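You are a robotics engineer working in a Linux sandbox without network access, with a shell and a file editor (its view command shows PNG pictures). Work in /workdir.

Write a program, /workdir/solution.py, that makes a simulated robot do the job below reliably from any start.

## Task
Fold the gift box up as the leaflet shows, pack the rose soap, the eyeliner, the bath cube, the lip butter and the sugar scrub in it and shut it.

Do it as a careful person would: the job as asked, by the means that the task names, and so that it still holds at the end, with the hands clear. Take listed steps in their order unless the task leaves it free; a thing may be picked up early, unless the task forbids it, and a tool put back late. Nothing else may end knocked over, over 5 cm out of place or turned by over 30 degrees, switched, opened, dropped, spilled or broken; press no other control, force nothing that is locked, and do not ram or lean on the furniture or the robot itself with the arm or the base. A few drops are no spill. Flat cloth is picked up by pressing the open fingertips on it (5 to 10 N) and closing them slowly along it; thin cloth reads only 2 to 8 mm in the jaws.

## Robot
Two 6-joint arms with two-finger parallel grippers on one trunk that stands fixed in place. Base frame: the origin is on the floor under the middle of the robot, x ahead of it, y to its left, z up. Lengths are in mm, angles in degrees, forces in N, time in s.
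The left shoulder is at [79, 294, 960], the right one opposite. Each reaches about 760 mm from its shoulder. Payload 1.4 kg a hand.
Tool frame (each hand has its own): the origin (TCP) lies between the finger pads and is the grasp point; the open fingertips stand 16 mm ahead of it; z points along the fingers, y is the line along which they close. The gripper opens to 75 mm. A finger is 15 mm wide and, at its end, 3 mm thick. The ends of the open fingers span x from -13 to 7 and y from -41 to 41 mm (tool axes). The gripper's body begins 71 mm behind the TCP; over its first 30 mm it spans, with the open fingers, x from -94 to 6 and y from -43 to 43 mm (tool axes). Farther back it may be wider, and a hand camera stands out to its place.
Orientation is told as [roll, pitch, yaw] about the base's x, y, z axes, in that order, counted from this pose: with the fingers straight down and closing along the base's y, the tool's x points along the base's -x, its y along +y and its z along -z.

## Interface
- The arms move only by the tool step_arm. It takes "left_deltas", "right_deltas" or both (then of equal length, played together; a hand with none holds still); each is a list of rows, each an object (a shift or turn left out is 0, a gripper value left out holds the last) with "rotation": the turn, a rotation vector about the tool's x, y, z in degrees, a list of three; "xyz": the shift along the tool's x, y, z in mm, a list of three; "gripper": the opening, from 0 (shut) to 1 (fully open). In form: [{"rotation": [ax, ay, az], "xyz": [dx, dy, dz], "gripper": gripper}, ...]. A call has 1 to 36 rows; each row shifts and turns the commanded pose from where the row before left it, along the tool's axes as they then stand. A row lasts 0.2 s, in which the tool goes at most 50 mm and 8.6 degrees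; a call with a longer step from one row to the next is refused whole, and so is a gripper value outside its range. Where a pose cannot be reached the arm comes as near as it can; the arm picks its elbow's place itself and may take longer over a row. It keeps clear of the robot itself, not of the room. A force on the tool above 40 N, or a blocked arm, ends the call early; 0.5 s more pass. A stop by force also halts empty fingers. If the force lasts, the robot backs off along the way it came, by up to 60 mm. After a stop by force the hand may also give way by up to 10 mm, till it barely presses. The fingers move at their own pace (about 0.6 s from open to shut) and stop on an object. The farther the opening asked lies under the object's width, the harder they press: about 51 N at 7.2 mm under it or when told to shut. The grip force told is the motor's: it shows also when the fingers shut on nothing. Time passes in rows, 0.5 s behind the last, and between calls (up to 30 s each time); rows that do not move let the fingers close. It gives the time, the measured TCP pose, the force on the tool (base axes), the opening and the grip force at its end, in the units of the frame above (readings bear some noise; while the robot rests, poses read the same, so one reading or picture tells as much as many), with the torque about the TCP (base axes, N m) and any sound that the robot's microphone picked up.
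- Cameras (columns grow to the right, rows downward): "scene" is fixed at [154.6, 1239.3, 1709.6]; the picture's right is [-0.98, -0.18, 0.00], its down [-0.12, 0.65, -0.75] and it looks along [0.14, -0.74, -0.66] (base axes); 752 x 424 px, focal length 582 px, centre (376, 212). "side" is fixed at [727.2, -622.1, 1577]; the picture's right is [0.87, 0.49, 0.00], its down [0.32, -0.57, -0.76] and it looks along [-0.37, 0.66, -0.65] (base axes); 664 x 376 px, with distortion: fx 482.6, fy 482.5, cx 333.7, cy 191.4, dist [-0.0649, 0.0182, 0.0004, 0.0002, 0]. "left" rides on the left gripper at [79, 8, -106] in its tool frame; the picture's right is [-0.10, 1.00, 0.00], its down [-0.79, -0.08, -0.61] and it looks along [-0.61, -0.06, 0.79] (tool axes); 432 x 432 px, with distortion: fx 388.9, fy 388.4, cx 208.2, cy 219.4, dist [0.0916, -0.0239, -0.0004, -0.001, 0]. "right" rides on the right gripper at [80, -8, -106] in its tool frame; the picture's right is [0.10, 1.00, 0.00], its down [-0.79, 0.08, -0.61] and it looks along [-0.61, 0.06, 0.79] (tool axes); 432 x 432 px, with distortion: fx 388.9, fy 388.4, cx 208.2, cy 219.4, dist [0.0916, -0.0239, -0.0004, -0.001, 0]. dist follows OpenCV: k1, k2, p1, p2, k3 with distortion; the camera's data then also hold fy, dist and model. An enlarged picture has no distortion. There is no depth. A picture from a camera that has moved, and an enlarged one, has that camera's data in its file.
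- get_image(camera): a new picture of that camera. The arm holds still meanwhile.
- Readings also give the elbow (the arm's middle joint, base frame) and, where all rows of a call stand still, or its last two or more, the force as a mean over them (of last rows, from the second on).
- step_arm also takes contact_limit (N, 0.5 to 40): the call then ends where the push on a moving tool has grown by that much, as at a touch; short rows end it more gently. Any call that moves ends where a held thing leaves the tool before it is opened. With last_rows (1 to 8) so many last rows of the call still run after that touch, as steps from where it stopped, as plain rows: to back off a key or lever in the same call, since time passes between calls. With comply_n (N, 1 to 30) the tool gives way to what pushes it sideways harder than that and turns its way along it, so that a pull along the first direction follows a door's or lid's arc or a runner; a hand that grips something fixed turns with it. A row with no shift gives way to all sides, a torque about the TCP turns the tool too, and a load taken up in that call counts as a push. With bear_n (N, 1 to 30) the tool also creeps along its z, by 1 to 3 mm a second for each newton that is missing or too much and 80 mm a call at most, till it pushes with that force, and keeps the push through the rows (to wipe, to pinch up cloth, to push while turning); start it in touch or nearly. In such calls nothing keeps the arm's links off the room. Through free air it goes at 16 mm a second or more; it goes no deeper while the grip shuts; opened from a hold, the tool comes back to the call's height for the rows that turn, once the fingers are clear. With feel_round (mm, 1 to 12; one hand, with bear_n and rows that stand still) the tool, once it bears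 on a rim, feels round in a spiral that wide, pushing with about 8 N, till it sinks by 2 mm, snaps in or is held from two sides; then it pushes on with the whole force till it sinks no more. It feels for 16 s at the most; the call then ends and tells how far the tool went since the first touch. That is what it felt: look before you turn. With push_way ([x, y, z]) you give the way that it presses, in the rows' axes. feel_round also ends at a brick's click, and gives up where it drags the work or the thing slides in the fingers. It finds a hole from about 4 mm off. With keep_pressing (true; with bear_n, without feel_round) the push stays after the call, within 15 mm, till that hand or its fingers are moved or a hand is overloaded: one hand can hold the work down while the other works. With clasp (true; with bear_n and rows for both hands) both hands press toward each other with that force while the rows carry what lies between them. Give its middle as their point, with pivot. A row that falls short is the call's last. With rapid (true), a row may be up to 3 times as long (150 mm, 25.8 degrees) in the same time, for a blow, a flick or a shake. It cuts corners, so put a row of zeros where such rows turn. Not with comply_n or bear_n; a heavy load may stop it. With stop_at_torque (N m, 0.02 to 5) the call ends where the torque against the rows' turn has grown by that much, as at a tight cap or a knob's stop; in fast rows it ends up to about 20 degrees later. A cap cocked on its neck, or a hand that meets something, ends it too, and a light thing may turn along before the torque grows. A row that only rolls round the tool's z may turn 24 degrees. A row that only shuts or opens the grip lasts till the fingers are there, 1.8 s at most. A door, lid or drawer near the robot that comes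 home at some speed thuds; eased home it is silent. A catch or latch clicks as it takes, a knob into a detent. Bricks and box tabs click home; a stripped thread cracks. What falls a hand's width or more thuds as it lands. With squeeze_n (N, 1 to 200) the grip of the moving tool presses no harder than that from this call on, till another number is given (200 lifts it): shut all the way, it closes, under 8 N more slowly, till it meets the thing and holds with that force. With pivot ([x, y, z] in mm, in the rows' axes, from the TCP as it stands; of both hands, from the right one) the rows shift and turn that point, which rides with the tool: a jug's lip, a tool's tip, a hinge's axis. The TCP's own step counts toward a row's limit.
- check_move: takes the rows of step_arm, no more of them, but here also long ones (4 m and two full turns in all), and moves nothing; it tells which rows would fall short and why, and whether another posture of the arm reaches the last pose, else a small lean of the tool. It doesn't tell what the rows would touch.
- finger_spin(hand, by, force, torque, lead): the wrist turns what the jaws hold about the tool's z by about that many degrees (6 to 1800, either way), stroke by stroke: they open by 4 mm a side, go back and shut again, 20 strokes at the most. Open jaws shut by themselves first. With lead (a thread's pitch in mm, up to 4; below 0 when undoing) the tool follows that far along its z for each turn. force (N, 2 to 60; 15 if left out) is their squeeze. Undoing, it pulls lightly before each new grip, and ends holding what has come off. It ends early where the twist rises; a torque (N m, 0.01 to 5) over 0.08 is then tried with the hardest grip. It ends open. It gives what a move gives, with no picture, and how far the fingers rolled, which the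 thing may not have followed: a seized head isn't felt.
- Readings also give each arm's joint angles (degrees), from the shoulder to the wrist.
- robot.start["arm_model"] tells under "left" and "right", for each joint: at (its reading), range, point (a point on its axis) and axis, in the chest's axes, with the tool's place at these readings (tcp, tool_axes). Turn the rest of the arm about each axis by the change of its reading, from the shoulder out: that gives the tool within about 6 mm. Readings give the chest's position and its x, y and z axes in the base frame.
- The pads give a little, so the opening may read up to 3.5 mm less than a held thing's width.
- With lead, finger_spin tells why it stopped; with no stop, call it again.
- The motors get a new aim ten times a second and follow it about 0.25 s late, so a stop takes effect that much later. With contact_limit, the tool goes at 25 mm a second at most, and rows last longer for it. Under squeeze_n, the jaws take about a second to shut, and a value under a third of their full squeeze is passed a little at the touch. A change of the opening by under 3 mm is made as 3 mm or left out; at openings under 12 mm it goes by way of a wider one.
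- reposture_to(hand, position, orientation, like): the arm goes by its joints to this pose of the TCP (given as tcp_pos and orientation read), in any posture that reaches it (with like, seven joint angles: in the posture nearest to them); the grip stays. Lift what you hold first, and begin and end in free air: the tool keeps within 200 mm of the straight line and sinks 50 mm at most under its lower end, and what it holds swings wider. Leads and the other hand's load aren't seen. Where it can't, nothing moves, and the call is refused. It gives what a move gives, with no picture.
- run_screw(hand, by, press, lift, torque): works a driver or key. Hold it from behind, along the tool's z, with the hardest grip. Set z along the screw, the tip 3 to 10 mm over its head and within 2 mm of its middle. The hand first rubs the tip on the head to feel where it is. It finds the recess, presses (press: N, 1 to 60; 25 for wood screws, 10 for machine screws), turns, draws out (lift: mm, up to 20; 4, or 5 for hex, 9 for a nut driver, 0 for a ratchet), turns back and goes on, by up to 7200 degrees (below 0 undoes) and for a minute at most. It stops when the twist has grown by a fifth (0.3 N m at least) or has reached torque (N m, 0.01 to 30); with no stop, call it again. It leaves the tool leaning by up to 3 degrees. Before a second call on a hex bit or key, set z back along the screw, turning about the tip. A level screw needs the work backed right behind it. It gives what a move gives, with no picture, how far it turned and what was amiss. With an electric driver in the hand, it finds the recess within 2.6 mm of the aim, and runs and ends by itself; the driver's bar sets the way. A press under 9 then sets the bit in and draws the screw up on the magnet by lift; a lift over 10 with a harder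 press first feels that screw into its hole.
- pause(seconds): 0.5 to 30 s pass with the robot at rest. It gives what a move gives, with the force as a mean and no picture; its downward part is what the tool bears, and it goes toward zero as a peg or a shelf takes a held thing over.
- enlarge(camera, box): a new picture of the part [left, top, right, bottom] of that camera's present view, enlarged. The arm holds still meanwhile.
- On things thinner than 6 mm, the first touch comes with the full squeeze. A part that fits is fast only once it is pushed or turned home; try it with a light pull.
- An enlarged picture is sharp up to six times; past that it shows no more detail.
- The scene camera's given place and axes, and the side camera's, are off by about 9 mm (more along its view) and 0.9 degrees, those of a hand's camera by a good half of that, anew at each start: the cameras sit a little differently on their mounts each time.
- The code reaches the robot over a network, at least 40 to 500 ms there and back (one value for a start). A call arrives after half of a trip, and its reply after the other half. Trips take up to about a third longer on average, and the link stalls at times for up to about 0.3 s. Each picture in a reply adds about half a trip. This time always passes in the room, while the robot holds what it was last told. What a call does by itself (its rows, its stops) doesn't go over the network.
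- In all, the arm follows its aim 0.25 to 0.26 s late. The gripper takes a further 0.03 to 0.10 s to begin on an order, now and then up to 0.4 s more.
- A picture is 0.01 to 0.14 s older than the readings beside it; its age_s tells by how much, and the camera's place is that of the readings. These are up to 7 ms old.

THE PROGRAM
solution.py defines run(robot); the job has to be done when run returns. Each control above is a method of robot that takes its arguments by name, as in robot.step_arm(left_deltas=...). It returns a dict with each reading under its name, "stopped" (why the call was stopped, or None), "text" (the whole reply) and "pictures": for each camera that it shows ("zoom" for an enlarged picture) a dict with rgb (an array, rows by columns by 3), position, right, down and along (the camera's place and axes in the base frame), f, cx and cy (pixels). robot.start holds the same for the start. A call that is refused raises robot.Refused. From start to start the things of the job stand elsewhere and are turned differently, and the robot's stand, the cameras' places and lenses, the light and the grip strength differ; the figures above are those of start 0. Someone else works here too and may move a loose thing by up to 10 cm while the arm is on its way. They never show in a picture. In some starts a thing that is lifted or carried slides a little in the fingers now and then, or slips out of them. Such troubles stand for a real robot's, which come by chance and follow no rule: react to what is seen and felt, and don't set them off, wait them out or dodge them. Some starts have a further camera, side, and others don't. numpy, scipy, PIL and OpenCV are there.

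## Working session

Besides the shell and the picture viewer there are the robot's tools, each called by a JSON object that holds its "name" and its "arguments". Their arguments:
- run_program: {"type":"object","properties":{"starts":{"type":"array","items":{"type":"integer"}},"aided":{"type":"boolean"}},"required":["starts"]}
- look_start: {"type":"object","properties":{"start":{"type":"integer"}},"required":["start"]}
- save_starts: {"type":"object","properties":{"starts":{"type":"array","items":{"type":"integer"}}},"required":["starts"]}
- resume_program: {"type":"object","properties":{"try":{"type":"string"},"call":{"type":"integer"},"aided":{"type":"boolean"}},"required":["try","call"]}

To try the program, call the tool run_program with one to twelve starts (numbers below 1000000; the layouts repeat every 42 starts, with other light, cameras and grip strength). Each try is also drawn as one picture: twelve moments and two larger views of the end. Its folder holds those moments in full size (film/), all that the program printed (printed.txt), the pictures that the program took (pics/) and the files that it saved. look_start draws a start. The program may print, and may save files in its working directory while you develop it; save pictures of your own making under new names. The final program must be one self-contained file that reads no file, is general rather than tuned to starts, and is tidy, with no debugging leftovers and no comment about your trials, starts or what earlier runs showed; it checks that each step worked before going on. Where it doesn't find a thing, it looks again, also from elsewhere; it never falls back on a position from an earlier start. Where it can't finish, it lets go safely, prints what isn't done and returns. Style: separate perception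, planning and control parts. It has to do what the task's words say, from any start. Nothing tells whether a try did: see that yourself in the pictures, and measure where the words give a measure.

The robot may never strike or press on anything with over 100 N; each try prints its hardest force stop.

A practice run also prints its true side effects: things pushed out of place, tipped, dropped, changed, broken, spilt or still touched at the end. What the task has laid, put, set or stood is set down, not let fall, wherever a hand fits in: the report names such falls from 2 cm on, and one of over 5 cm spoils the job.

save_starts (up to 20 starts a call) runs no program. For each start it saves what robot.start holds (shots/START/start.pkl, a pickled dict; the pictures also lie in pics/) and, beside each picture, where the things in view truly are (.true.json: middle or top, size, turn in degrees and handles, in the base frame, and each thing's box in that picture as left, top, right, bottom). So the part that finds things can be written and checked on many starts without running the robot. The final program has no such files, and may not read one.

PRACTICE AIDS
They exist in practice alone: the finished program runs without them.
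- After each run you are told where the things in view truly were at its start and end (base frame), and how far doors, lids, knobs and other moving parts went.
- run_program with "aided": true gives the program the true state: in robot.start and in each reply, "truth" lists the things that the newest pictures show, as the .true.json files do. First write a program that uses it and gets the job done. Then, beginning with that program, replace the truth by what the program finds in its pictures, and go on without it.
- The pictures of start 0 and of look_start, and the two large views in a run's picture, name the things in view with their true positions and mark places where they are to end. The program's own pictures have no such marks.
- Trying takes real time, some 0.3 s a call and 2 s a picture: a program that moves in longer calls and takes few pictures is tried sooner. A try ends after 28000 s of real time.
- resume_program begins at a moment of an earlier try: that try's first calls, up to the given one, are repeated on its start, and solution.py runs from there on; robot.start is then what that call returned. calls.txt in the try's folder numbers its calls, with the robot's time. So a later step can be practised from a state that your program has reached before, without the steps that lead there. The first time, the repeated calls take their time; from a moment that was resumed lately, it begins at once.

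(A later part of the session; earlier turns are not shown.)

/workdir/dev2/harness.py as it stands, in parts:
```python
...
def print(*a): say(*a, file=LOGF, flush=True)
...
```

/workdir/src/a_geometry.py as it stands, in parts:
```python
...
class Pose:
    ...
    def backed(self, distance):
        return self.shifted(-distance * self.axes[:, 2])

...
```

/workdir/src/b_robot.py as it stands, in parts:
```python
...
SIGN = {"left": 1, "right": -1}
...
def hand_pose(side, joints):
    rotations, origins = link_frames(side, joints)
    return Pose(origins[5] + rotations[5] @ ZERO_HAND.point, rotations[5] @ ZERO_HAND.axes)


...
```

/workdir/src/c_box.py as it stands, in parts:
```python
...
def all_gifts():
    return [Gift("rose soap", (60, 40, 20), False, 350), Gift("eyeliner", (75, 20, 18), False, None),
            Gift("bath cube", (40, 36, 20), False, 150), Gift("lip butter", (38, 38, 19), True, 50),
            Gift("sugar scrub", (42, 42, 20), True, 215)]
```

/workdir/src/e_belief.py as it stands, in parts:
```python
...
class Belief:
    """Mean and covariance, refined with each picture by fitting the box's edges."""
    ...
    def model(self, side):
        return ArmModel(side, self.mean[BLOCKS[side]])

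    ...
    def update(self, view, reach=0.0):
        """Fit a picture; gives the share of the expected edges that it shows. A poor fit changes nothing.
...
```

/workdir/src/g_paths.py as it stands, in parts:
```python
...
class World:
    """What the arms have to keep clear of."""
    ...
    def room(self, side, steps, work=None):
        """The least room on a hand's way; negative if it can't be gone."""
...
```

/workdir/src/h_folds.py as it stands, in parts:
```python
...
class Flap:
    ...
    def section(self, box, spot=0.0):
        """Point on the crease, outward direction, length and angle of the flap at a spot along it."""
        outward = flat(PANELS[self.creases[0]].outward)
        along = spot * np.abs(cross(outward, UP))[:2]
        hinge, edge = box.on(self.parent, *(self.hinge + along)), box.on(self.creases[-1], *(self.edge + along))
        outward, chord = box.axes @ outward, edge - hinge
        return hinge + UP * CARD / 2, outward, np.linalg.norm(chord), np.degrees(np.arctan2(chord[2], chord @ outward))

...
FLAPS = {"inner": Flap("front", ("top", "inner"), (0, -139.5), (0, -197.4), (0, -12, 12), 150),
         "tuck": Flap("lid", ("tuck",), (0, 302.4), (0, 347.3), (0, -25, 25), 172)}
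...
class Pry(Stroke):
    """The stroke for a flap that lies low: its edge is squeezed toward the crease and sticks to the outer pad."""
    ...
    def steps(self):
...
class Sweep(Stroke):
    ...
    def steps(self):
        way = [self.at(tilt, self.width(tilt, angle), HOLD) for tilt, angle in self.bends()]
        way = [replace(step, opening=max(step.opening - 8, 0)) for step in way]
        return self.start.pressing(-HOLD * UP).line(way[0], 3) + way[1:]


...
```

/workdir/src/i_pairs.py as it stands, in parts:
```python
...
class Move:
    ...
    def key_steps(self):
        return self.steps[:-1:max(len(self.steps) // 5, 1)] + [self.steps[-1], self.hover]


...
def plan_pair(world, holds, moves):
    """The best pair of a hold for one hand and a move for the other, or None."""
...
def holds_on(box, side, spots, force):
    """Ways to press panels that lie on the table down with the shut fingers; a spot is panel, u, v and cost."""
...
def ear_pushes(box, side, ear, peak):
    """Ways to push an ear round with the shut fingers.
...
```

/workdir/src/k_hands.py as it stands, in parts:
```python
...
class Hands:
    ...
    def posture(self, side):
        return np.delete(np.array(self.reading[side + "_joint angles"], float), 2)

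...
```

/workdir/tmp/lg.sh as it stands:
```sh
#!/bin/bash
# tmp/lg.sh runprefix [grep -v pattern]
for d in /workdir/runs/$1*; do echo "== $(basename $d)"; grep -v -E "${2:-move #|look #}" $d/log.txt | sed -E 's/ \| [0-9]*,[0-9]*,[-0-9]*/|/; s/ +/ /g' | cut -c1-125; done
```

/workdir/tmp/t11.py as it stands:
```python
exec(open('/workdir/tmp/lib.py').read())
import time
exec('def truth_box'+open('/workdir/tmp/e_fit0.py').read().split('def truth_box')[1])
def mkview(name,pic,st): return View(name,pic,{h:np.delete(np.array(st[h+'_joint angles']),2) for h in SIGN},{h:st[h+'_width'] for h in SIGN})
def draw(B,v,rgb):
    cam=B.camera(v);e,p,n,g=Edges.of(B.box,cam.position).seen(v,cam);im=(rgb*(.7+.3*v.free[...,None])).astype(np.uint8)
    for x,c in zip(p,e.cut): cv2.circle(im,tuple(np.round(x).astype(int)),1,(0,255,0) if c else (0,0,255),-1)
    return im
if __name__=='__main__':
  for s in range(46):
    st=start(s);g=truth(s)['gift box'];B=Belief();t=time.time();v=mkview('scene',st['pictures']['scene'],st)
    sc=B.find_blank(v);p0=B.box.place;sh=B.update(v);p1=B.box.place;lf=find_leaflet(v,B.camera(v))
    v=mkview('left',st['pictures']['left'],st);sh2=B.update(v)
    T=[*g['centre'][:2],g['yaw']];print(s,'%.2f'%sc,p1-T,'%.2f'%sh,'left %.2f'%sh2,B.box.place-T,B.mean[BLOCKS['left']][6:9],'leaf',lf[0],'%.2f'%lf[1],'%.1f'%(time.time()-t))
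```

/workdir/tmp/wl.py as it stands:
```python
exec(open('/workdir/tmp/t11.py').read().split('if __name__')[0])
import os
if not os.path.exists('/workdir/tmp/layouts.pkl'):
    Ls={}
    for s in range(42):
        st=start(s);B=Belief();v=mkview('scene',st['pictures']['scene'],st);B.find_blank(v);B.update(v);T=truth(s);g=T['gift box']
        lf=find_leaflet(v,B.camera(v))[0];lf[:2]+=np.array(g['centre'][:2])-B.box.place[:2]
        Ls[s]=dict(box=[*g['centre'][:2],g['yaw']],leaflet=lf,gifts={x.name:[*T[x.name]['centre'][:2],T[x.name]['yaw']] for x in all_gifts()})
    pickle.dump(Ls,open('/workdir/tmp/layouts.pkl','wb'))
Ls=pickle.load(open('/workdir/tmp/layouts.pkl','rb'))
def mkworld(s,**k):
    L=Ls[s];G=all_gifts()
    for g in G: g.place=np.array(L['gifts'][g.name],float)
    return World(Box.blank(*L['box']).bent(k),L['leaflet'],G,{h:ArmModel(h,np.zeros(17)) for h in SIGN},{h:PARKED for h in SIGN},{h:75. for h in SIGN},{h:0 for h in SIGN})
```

```bash
cd /workdir; bash tmp/lg.sh 033 "move #|look #|touch #|let_go|hold #|w7[45].[0-9]/75| ear #" | cut -c1-150
```

```text
== 033_start4
MARK calibrated 22 t53 408,129,10 
Pry inner ang 0 in 2 top 50 lean 15 flip -1 K 1.0 to 50
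 insist #28 t73 l [ 10.7 -155. 25.1] tilt49.6 F [-1 -6 17] w45.7/42 g11| inn=48 top=5
MARK inner 30 t76 408,137,10 inn=20
Pry left side ang -0 in 2 top 40 lean 0 flip -1 K 1.9 to 40
 insist #39 t97 l [-105.5 -41. 25.6] tilt40.8 F [-4 0 16] w48.8/37 g9| inn=20 ls=43
Pry left side ang 17 in 2 top 40 lean 0 flip -1 K 2.0 to 57
 insist #50 t114 l [-102.5 -38.2 24.3] tilt40.4 F [ 1 -4 20] w47.3/35 g10| inn=20 ls=60
Sweep left side ang 28 in 21 top 40 lean 0 flip -1 K 2.2 to 132
 insist #58 t129 l [-90.2 2.1 26.9] tilt46.1 F [-6 -2 21] w41.0/9 g11| inn=20 ls=79
Sweep left side ang 41 in 28 top 40 lean 0 flip -1 K 2.1 to 140
 STOP 68 stopped in row 26 (left hand): the held thing left the tool; the commanded pose is now the []
 insist #68 t148 l [-73.6 1.9 16.6] tilt43.1 F [0 0 2] w10.2/10 g1| inn=20 ls=121
Sweep left side ang 69 in 49 top 35 lean 0 flip -1 K 1.9 to 140
 insist #81 t172 l [-48.3 -6.4 19.4] tilt35.1 F [-6 -1 12] w27.7/26 g5| inn=20 lbe=-4 lfe=-4 ls=138
MARK left side 84 t180 419,141,12 inn=20 ls=81
Pry right side ang -0 in 2 top 50 lean 0 flip 1 K 0.9 to 50
 insist #93 t200 l [104.5 -0.1 19.9] tilt51.0 F [-11 0 32] w49.1/37 g14| inn=20 ls=81 rs=54
NO PLAN right side
MARK right side 95 t204 423,142,12 inn=20 ls=81 rs=19
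ear left back ear 0.3s r at [ -44 -120 3] z [ 0. 0. -1.] x [-1. 0.2 0. ] l at [-121 108 9] z [ 0.3 -0.2 -0.9] x [-0.1 -1. 0.2
 peak #112 t238 l [-32.4 38.8 29.6] tilt-4.7 F [-1 0 -1] w0.0/0 g42| inn=20 ls=65 rs=19
MARK left back ear 115 t242 423,142,12 inn=20 ls=65
NO PLAN right back ear
NO PLAN right front ear
ear left front ear 0.4s l at [ 0 170 3] z [ 0. 0. -1.] x [-0.2 -1. 0. ] r at [-116 -118 6] z [ 0.3 0. -1. ] x [ 0.8 -0.5 0.2]
 peak #128 t267 r [ -67.8 -103.9 33. ] tilt10.0 F [ -1 -14 3] w0.0/0 g40| T2 bac=2 fro=-4 inn=20 lfe=58 ls=94
MARK left front ear 131 t271 420,144,11 inn=20 lfe=30
roll 0.4s l at [ 0 45 3] z [ 0. 0. -1.] x [-0.9 -0.4 0. ] r at [ 0 -204 6] z [ 0.5 0.6 -0.6] x [-0.9 0.4 -0.4] 12.0
 begun #143 t296 r [ -2. -203.1 7.5] tilt-45.0 F [-1 -1 2] w0.0/0 g40| inn=20 lfe=30 ls=81 rs=19
 insist #144 t297 r [ -3.5 -187.8 6.7] tilt-44.9 F [ 0 -2 1] w0.0/0 g40| inn=20 lfe=30 ls=81 rs=19
 insist #146 t300 r [ -2.2 -177.5 27.8] tilt-47.5 F [ 0 -3 1] w0.0/0 g40| fro=4 inn=33 lfe=30 ls=81 rs=19 top=6
 insist #148 t302 r [ -1. -152.7 42.8] tilt-58.8 F [ 0 -6 1] w0.0/0 g40| fro=18 inn=41 lfe=34 ls=65 rs=19 top=12
 insist #150 t304 r [ -1.5 -105.4 60.4] tilt63.1 F [-1 -5 6] w0.0/0 g39| fro=72 inn=22 lfe=78 ls=53 rs=19 top=2
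 insist #152 t306 r [ -4.1 -80.1 55.9] tilt62.7 F [ 0 -4 4] w0.0/0 g40| fro=100 inn=20 lfe=109 ls=58 rs=19
 insist #154 t308 r [ -8.7 -70.6 62. ] tilt61.8 F [ 2 -2 -2] w39.6/40 g0| fro=102 inn=24 lfe=116 ls=58 rs=19 top=4
 insist #156 t310 r [ -7. -54.5 60.4] tilt-38.8 F [ 0 -2 -1] w43.5/44 g0| fro=112 inn=34 lfe=147 ls=56 rs=19 top=9
 insist #158 t312 r [ -4.7 -48.5 53.1] tilt-20.0 F [-3 -3 4] w37.7/38 g2| fro=118 inn=47 lfe=156 ls=50 rs=19 top=15
 insist #160 t314 r [ -1.2 -44.6 49.5] tilt-12.1 F [-3 2 11] w24.8/24 g3| fro=127 inn=49 lfe=154 ls=37 rs=19 top=16
 insist #162 t317 r [ 3.4 -40. 48.9] tilt-10.0 F [-7 2 15] w5.4/5 g6| fro=135 inn=30 lfe=146 ls=23 rs=19 top=19
 insist #164 t319 r [ 3.6 -41.1 104.3] tilt-9.8 F [ 0 -1 -1] w40.5/40 g0| fro=92 inn=25 lfe=100 ls=44 rs=18 top=7
MARK roll 166 t321 420,145,11 fro=92 inn=25 lfe=100 ls=44 rs=18 top=7
== 033_start41
MARK calibrated 22 t45 411,112,10 
Pry inner ang -0 in 2 top 50 lean 15 flip -1 K 1.0 to 50
 insist #28 t64 l [ 8. -163.5 27.2] tilt50.5 F [-2 -5 17] w50.8/42 g9| inn=47 top=10
MARK inner 30 t67 411,112,10 inn=19
Pry left side ang 0 in 2 top 45 lean 0 flip -1 K 2.2 to 45
 insist #39 t87 l [-102.2 2.3 25.6] tilt45.4 F [-1 -3 18] w48.5/37 g11| inn=19 ls=48
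Pry left side ang 20 in 2 top 45 lean 0 flip -1 K 2.2 to 65
 insist #48 t104 l [-99.5 1.4 24.7] tilt45.3 F [ 2 -4 17] w44.8/34 g10| inn=19 ls=70
Sweep left side ang 33 in 24 top 40 lean 0 flip -1 K 2.0 to 132
 insist #56 t119 l [-69.9 1.7 11.8] tilt41.5 F [-1 -2 17] w10.8/11 g4| inn=19 ls=132
Sweep left side ang 65 in 45 top 40 lean 0 flip -1 K 1.9 to 140
 STOP 63 stopped in row 22 (left hand): the force on the tool passed its limit at 44 N (the reading []
 insist #63 t132 l [-55. -3. 18.1] tilt39.7 F [ 1 -2 2] w33.0/33 g1| inn=19 ls=123
Sweep left side ang 65 in 45 top 40 lean 0 flip -1 K 2.0 to 140
 STOP 71 stopped in row 23 (left hand): the force on the tool passed its limit at 44 N (the reading []
 insist #71 t146 l [-44.9 34.3 14.7] tilt37.0 F [-6 2 8] w30.2/30 g0| ls=133
MARK left side 73 t148 455,109,14 ls=70
Pry right side ang 0 in 2 top 50 lean 0 flip -1 K 0.9 to 50
 insist #82 t170 l [93.7 2.1 18.5] tilt49.5 F [ 4 -2 12] w38.8/37 g0| inn=19 ls=70 rs=15
Pry right side ang 15 in 2 top 50 lean 0 flip -1 K 0.9 to 65
 insist #90 t188 l [97.5 -1.7 23.9] tilt50.8 F [ 0 1 18] w46.0/35 g11| inn=19 ls=70 rs=69
Sweep right side ang 32 in 23 top 45 lean 0 flip -1 K 1.2 to 140
 insist #100 t204 l [64. 45.1 9.4] tilt45.4 F [ 4 0 14] w9.0/8 g6| ls=70 rbe=-2 rfe=-2 rs=137
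MARK right side 103 t212 448,111,14 ls=70 rs=79
ear left back ear 0.3s r at [ -45 -119 3] z [ 0. 0. -1.] x [-1. 0.2 0. ] l at [-126 106 3] z [ 0.3 -0.2 -0.9] x [-0.1 -1. 0.2
 peak #118 t241 l [-65.9 47.7 24.1] tilt-0.2 F [ 2 1 -1] w0.0/0 g39| inn=19 lbe=150 ls=65 rs=79
MARK left back ear 121 t245 448,111,14 inn=19 lbe=84 ls=65
ear right back ear 0.4s r at [ -45 -119 3] z [ 0. 0. -1.] x [-0.7 0.7 0. ] l at [113 115 8] z [-0.1 0. -1. ] x [-0.3 -0.9 0. 
 peak #132 t264 l [57.4 58.4 22.6] tilt1.3 F [-3 1 0] w0.0/0 g39| inn=19 lbe=84 ls=65 rbe=143 rs=77
MARK right back ear 135 t268 448,111,14 inn=19 lbe=84 ls=65 rbe=80 rs=77
NO PLAN right front ear
ear left front ear 0.4s l at [ 0 169 3] z [ 0. 0. -1.] x [-1. -0.3 0. ] r at [-126 -106 0] z [ 0.3 0. -1. ] x [0. 1. 0.] 10
 peak #145 t286 r [-61.6 -57.2 22.7] tilt0.8 F [2 1 0] w0.0/0 g39| lbe=84 lfe=144 ls=71 rbe=80
MARK left front ear 148 t290 448,110,14 inn=19 lbe=84 lfe=80 ls=69 rbe=80
roll 0.4s l at [ 0 45 3] z [ 0. 0. -1.] x [-1. -0.3 0. ] r at [ 0 -205 6] z [ 0.5 0.6 -0.6] x [-0.9 0.4 -0.4] 12.0
 begun #157 t308 r [ -2.8 -202.7 6.3] tilt-45.4 F [-2 -1 1] w0.0/0 g39| inn=19 lbe=84 lfe=80 ls=69 rbe=80 rs=77
 insist #158 t309 r [ -4.3 -185.9 4.6] tilt-44.9 F [ 2 -1 -1] w0.0/0 g38| inn=19 lbe=84 lfe=80 ls=69 rbe=80 rs=77
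 insist #160 t311 r [ -3.3 -175.5 26.1] tilt-47.4 F [ 2 0 -3] w0.0/0 g38| fro=2 inn=33 lbe=84 lfe=80 ls=69 rbe=80 rs=77 top=9
 insist #162 t313 r [ -2.6 -152.2 41.7] tilt-58.9 F [ 1 -4 0] w0.0/0 g38| fro=2 inn=59 lbe=84 lfe=80 ls=69 rbe=80 rs=77 top=2
 insist #164 t314 r [ -8.2 -105.8 50.3] tilt-61.9 F [-1 0 2] w0.0/0 g39| inn=88 lbe=84 lfe=80 ls=69 rbe=80 rs=77 top=13
 insist #166 t316 r [-13.1 -76.5 52.2] tilt62.7 F [-1 -3 2] w0.0/0 g38| inn=64 lbe=84 lfe=80 ls=69 rbe=80 rs=77 top=10
 insist #168 t318 r [-14.7 -68.4 64. ] tilt62.8 F [ 1 0 -1] w40.0/40 g0| inn=52 lbe=84 lfe=80 ls=69 rbe=80 rs=77 top=7
 insist #170 t320 r [-10.5 -56.9 58.2] tilt-38.8 F [ 2 2 -2] w44.0/44 g0| inn=52 lbe=84 lfe=80 ls=69 rbe=80 rs=77 top=7
 insist #172 t322 r [ -7. -54.9 45.3] tilt-18.7 F [-3 -3 1] w38.0/38 g0| inn=52 lbe=84 lfe=80 ls=69 rbe=80 rs=77 top=7
 insist #174 t323 r [ -3.5 -67.4 33.6] tilt-7.9 F [1 0 0] w24.0/24 g0| inn=52 lbe=84 lfe=80 ls=69 rbe=80 rs=77 top=7
 insist #176 t326 r [ -3.5 -75.5 25.8] tilt-2.7 F [-3 -3 1] w4.2/5 g0| inn=52 lbe=84 lfe=80 ls=69 rbe=80 rs=77 top=7
 insist #178 t328 r [ -8.9 -75.2 78.7] tilt-2.9 F [ 2 2 -2] w40.2/40 g0| inn=52 lbe=84 lfe=80 ls=69 rbe=80 rs=77 top=7
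MARK roll 180 t330 448,111,14 inn=52 lbe=84 lfe=80 ls=69 rbe=80 rs=77 top=7
```

```bash
cd /workdir; sed -n '/Pry right side ang -0/,/MARK left back ear/p' runs/033_start4/log.txt | sed -E 's/ +/ /g' | cut -c1-150; sed -n '/MARK left back ear/,/MARK left front ear/p' runs/033_start4/log.txt | sed -E 's/ +/ /g' | cut -c1-150;  sed -n '/MARK right side/,/MARK left back ear/p' runs/033_start41/log.txt | sed -E 's/ +/ /g' | cut -c1-150
```

```text
Pry right side ang -0 in 2 top 50 lean 0 flip 1 K 0.9 to 50
 move #87 t185 l [119.2 -3.9 10.7] tilt-0.3 F [-2 0 1] w61.7/62 g0 | 419,141,12 inn=20 ls=81
 touch #92 t191 l [112. -2.6 3.7] tilt-2.0 F [-2 0 10] w61.7/62 g0 | 419,141,12 inn=20 ls=81
 insist #93 t200 l [104.5 -0.1 19.9] tilt51.0 F [-11 0 32] w49.1/37 g14 | 419,142,12 inn=20 ls=81 rs=54
 insist #94 t204 l [104.4 2.6 70.7] tilt-2.8 F [-7 2 0] w74.5/75 g0 | 423,142,12 inn=20 ls=81 rs=19
 look #95 left 1.00 [-3.3 1. 0. ] 
NO PLAN right side
MARK right side 95 t204 423,142,12 inn=20 ls=81 rs=19
ear left back ear 0.3s r at [ -44 -120 3] z [ 0. 0. -1.] x [-1. 0.2 0. ] l at [-121 108 9] z [ 0.3 -0.2 -0.9] x [-0.1 -1. 0.2] 12
 move #98 t215 r [ -45.8 -122.8 11.6] tilt0.0 F [ 3 1 -1] w0.0/0 g40 | 423,142,12 inn=20 ls=81 rs=19
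 touch #103 t221 r [ -44. -119.9 6.3] tilt-0.3 F [ 3 0 11] w0.0/0 g40 | 423,142,12 inn=20 ls=81 rs=19
 hold #104 t223 r [ -45.4 -118.6 5.9] tilt-0.2 F [ 0 0 24] w0.0/0 g40 | 423,142,12 inn=20 ls=81 rs=19
 move #110 t231 l [-79.6 97.2 12.9] tilt-22.8 F [0 2 2] w0.0/0 g41 | 423,142,12 inn=20 lbe=-6 ls=55
 ear #111 t235 l [-32.2 39.1 29.5] tilt-4.7 F [-2 0 1] w0.0/0 g42 | 423,142,12 inn=20 ls=65 rs=19
 peak #112 t238 l [-32.4 38.8 29.6] tilt-4.7 F [-1 0 -1] w0.0/0 g42 | 423,142,12 inn=20 ls=65 rs=19
 ear #113 t240 l [-21.7 83.9 92.5] tilt-7.9 F [ 0 0 -2] w0.0/0 g42 | 423,142,12 inn=20 ls=65
 let_go #114 t242 r [ -46.7 -118.3 75.2] tilt-0.3 F [ 2 1 -2] w0.0/0 g39 | 423,142,12 inn=20 ls=65
 look #115 left 0.90 [-4.1 0.8 -0.1] 
MARK left back ear 115 t242 423,142,12 inn=20 ls=65
MARK left back ear 115 t242 423,142,12 inn=20 ls=65
NO PLAN right back ear
NO PLAN right front ear
ear left front ear 0.4s l at [ 0 170 3] z [ 0. 0. -1.] x [-0.2 -1. 0. ] r at [-116 -118 6] z [ 0.3 0. -1. ] x [ 0.8 -0.5 0.2] 10
 touch #122 t252 l [ 11. 169. 5.2] tilt-2.3 F [-2 1 10] w0.0/0 g41 | 423,142,12 inn=20
 hold #123 t253 l [ 12.9 169.4 5.3] tilt-2.5 F [-1 0 25] w0.0/0 g42 | 423,142,12 inn=20
 ear #127 t264 r [ -67.8 -103.9 33. ] tilt10.0 F [ -2 -15 2] w0.0/0 g40 | 419,144,11 T2 bac=2 fro=-4 inn=20 lfe=58 ls=94
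 peak #128 t267 r [ -67.8 -103.9 33. ] tilt10.0 F [ -1 -14 3] w0.0/0 g40 | 419,144,10 T2 bac=2 fro=-4 inn=20 lfe=58 ls=94
 ear #129 t269 r [ -46.1 -110.6 88.7] tilt-1.0 F [ 2 0 -2] w0.0/0 g40 | 419,144,11 inn=20 lfe=30
 let_go #130 t271 l [ 15.1 173.8 76. ] tilt-4.3 F [ 0 -1 -1] w0.0/0 g41 | 420,144,11 inn=20 lfe=30
 look #131 right 0.71 [ 3.2 2.1 -2.6] 
MARK left front ear 131 t271 420,144,11 inn=20 lfe=30
MARK right side 103 t212 448,111,14 ls=70 rs=79
ear left back ear 0.3s r at [ -45 -119 3] z [ 0. 0. -1.] x [-1. 0.2 0. ] l at [-126 106 3] z [ 0.3 -0.2 -0.9] x [-0.1 -1. 0.2] 14
 move #106 t222 r [ -44.4 -122.4 15.5] tilt-0.2 F [0 0 0] w0.0/0 g39 | 448,111,14 inn=19 ls=70 rs=79
 touch #109 t225 r [ -45.1 -118.8 4.6] tilt0.3 F [-1 -2 9] w0.0/0 g38 | 448,111,14 inn=19 ls=70 rs=79
 hold #110 t227 r [ -46.5 -122.3 3.7] tilt0.5 F [ 2 2 24] w0.0/0 g39 | 448,111,14 inn=19 ls=70 rs=79
 move #116 t235 l [-120. 109.7 2.7] tilt-16.7 F [1 0 3] w0.0/0 g39 | 448,111,14 inn=19 ls=70
 ear #117 t238 l [-65.9 47.7 24.1] tilt-0.2 F [ 2 0 -1] w0.0/0 g39 | 448,111,14 inn=19 lbe=150 ls=65 rs=79
 peak #118 t241 l [-65.9 47.7 24.1] tilt-0.2 F [ 2 1 -1] w0.0/0 g39 | 448,111,14 inn=19 lbe=150 ls=65 rs=79
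 ear #119 t243 l [-51.7 89.1 86.7] tilt-2.8 F [ 0 2 -2] w0.0/0 g39 | 448,111,14 inn=19 lbe=84 ls=65
 let_go #120 t245 r [ -45. -123.1 74.2] tilt0.8 F [-2 -1 -1] w0.0/0 g38 | 448,111,14 inn=19 lbe=84 ls=65
 look #121 left 0.93 [-10.4 -2.6 -0.7] 
MARK left back ear 121 t245 448,111,14 inn=19 lbe=84 ls=65
```

```bash
cd /workdir; cat > tmp/t22.py <<'E'
import pickle,sys,glob,numpy as np
np.set_printoptions(precision=1,suppress=True,linewidth=200)
D=pickle.load(open(glob.glob(f'/workdir/runs/{sys.argv[1]}*')[0]+'/dev.pkl','rb'));side=sys.argv[4]
for l in D['log']:
    if int(sys.argv[2])<=l['call']<=int(sys.argv[3]):
        r=l['r'];print(l['call'],l['tool'][:4],np.array(r[side+'_tcp_pos']),np.delete(np.array(r[side+'_joint angles']),2),np.round(r[side+'_wrist_force']),[x[:200] for x in r['text'].split('\n') if not x.startswith(('left_','right_','chest','time'))][:3])
E
python3 tmp/t22.py 033_start4/ 104 111 left 2>&1 | tail -9 || true; python3 tmp/t22.py 033_start4/../033_start4 104 111 left >/dev/null 2>&1
```

```text
Traceback (most recent call last):
  File "/workdir/tmp/t22.py", line 3, in <module>
    D=pickle.load(open(glob.glob(f'/workdir/runs/{sys.argv[1]}*')[0]+'/dev.pkl','rb'));side=sys.argv[4]
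                  ~~~~^^^^^^^^^^^^^^^^^^^^^^^^^^^^^^^^^^^^^^^^^^^^^^^^^^^^^^^^^^^^^^^
NotADirectoryError: [Errno 20] Not a directory: '/workdir/runs/033_start4/s008_roll.png/dev.pkl'
```

```bash
cd /workdir; python3 tmp/t22.py 033_start4 104 111 left 2>&1 | tail -9; python3 - <<'E'
import glob;print(glob.glob('/workdir/runs/033_start4*'))
E
```

```text
104 step [175.4 545.6 997.5] [-66.4  -4.9 104.6  64.7  87.   -1.5] [-0. -1. -0.] ["right joints allow a turn about the tool's z of: [80.0, -160.0]"]
105 step [283.6 227.6 808.5] [  1.2  -8.6 164.    4.7  81.2 102.5] [ 2.  1. -1.] ["left joints allow a turn about the tool's z of: [240.0, -10.0]"]
106 step [294.3 225.1 824.1] [  2.1 -12.  162.5   7.1  81.6 104.3] [ 0.  0. -2.] ["left joints allow a turn about the tool's z of: [240.0, -10.0]"]
107 step [295.7 225.5 825.2] [  2.6 -12.3 162.2   7.5  82.5 104.8] [ 0.  0. -1.] ["left joints allow a turn about the tool's z of: [240.0, -10.0]"]
108 step [295.7 225.4 825.2] [  2.6 -12.3 162.2   7.5  82.5 104.8] [ 0.  0. -1.] ["left joints allow a turn about the tool's z of: [240.0, -10.0]"]
109 step [296.5 226.  826.2] [  2.1 -12.4 162.1   7.4  82.  104.5] [ 1. -1.  2.] ["left joints allow a turn about the tool's z of: [240.0, -10.0]"]
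110 step [310.  224.2 763.8] [  2.5  14.2 165.1 -23.3  82.1 105. ] [0. 2. 2.] ["left joints allow a turn about the tool's z of: [90.0, -10.0]"]
111 step [374.7 180.2 778.7] [  8.   24.1 131.4  17.1  78.1 110.5] [-2. -0.  1.] ["left joints allow a turn about the tool's z of: [240.0, 0.0]"]
['/workdir/runs/033_start4', '/workdir/runs/033_start41']
```

```bash
cd /workdir; sed -n '104,111p' runs/033_start4/calls.txt | cut -c1-200; cat > tmp/t23.py <<'E'
exec(open('/workdir/tmp/wl.py').read())
def from_mark(run,n):
    R=pickle.loads(pickle.load(open(f'/workdir/runs/{run}/dev.pkl','rb'))['marks'][n]);G=all_gifts()
    for g,d in zip(G,R['gifts']): vars(g).update(d)
    B=Belief();B.mean,B.covariance=R['mean'],R['cov']
    return R,B,World(B.box,R['job']['leaflet'],G,{h:B.model(h) for h in SIGN},{h:np.delete(np.array(R['reading'][h+'_joint angles']),2) for h in SIGN},R['jaws'],{h:0 for h in SIGN})
if __name__=='__main__' and len(sys.argv)==1:
    R,B,w=from_mark('033_start4',95);print(B.mean[:16]);box=w.box
    hold,move=plan_pair(w,holds_on(box,'right',[('front',u,-120,0) for u in (0,-45,45)],22),[m for s in SIGN for m in ear_pushes(box,s,'left back ear',145)])
    for s in (move.hover,move.steps[0],move.steps[-1]): q=w.models['left'].posture(s.pose,True);print(q,hand_pose('left',q).backed(16).point,w.room('left',[s],move.work))
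    fl=FLAPS['right side']
    for flip in (1,-1):
        st=Pry('left',fl,*fl.section(box),40,0,flip);print(st.angle,[w.room('left',[s],('base','right side')) for s in st.key_steps()])
E
python3 tmp/t23.py
```

```text
104 222.6 s step_arm
105 225.6 s step_arm
106 226.6 s step_arm
107 227.6 s step_arm
108 228.6 s step_arm
109 229.6 s step_arm
110 231.0 s step_arm
111 235.1 s step_arm
[419.7 143.   12.    0.   -0.   19.8   0.1   0.1   0.   18.5  80.9   0.    0.2  -0.    0.   -0. ]
[  2.4 -13.7 161.8  14.1  82.2 104.5] [276.7 226.2 821.7] 19.501463557140823
[  2.5   9.3 167.4 -14.4  82.2 104.7] [275.1 225.9 760.8] 8.579435670950005
[  7.2  24.8 132.8  19.1  78.5 110.2] [355.8 188.  768.5] 9.603373778432285
18.52008617142184 [np.float64(34.52215988547637), np.float64(-1.9217730017603678), np.float64(29.175605316886298), np.float64(0.22209253533108608)]
18.52008617142184 [np.float64(-1.4297604702152853), np.float64(-1.921773001760286), np.float64(-0.5654100722225905), np.float64(3.6122404646310713)]
```

```bash
cd /workdir; python3 - <<'E'
import pickle
D=pickle.load(open('/workdir/runs/033_start4/dev.pkl','rb'))
for l in D['log']:
    if l['call'] in (68,): print(l['r']['stopped']); print(l['r']['text'])
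D=pickle.load(open('/workdir/runs/033_start41/dev.pkl','rb'))
for l in D['log']:
    if l['call'] in (63,): print(l['r']['stopped'])
E
grep -n -A8 "STOP 68" runs/033_start4/log.txt | sed -E 's/ +/ /g' | cut -c1-130
```

```text
stopped in row 26 (left hand): the held thing left the tool; the commanded pose is now the measured one
time: 147.5
left_tcp_pos: [342.0, 129.3, 770.3]
left_orientation: [-44.3, 2.0, -79.0]
left_wrist_force: [0.0, -0.5, 2.3]
left_moment: [-0.07, 0.0, 0.02]
left_width: 10.2
left_grip_force: 1.0
left_joint angles: [25.8, 69.7, 0.0, 59.0, 90.0, 66.5, -60.8]
left_elbow: [301.1, 184.1, 1052.0]
right_tcp_pos: [172.4, -541.3, 1018.0]
right_orientation: [-0.2, -15.1, -65.0]
right_wrist_force: [-0.6, 0.3, 0.8]
right_moment: [0.0, 0.0, -0.01]
right_width: 75.0
right_grip_force: 0.0
right_joint angles: [-64.9, -5.1, 0.0, 100.0, 69.9, 90.2, 0.1]
right_elbow: [59.0, -297.0, 1222.9]
left joints allow a turn about the tool's z of: [50.0, -10.0]
chest position: [-0.1, 0.2, 960.0]
chest axes: [[1.0, 0.0, 0.0001], [0.0, 1.0, 0.0], [-0.0001, 0.0, 1.0]]
stopped in row 26 (left hand): the held thing left the tool; the commanded pose is now the measured one
stopped in row 22 (left hand): the force on the tool passed its limit at 44 N (the readings are from after the stop); the commanded pose is now the measured one
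46: STOP 68 stopped in row 26 (left hand): the held thing left the tool; the commanded pose is now the []
47- insist #68 t148 l [-73.6 1.9 16.6] tilt43.1 F [0 0 2] w10.2/10 g1 | 409,139,12 inn=20 ls=121
48- insist #71 t157 l [-86. 3.8 62.2] tilt-1.9 F [ 2 -1 1] w75.0/75 g0 | 417,141,12 inn=20 ls=69
49- look #72 left 0.95 [-3.6 1.7 0.3] 
50- look #74 left 0.89 [-3.6 1.9 0.3] 
51-Sweep left side ang 69 in 49 top 35 lean 0 flip -1 K 1.9 to 140
52- touch #80 t167 l [-62.3 -7.3 3.9] tilt-2.0 F [-2 0 8] w74.8/75 g0 | 417,141,12 inn=20 ls=69
53- insist #81 t172 l [-48.3 -6.4 19.4] tilt35.1 F [-6 -1 12] w27.7/26 g5 | 417,141,12 inn=20 lbe=-4 lfe=-4 ls=138
54- insist #83 t180 l [-69.3 -4.4 76. ] tilt-1.3 F [ 1 0 -1] w74.6/75 g0 | 419,141,12 inn=20 ls=81
```

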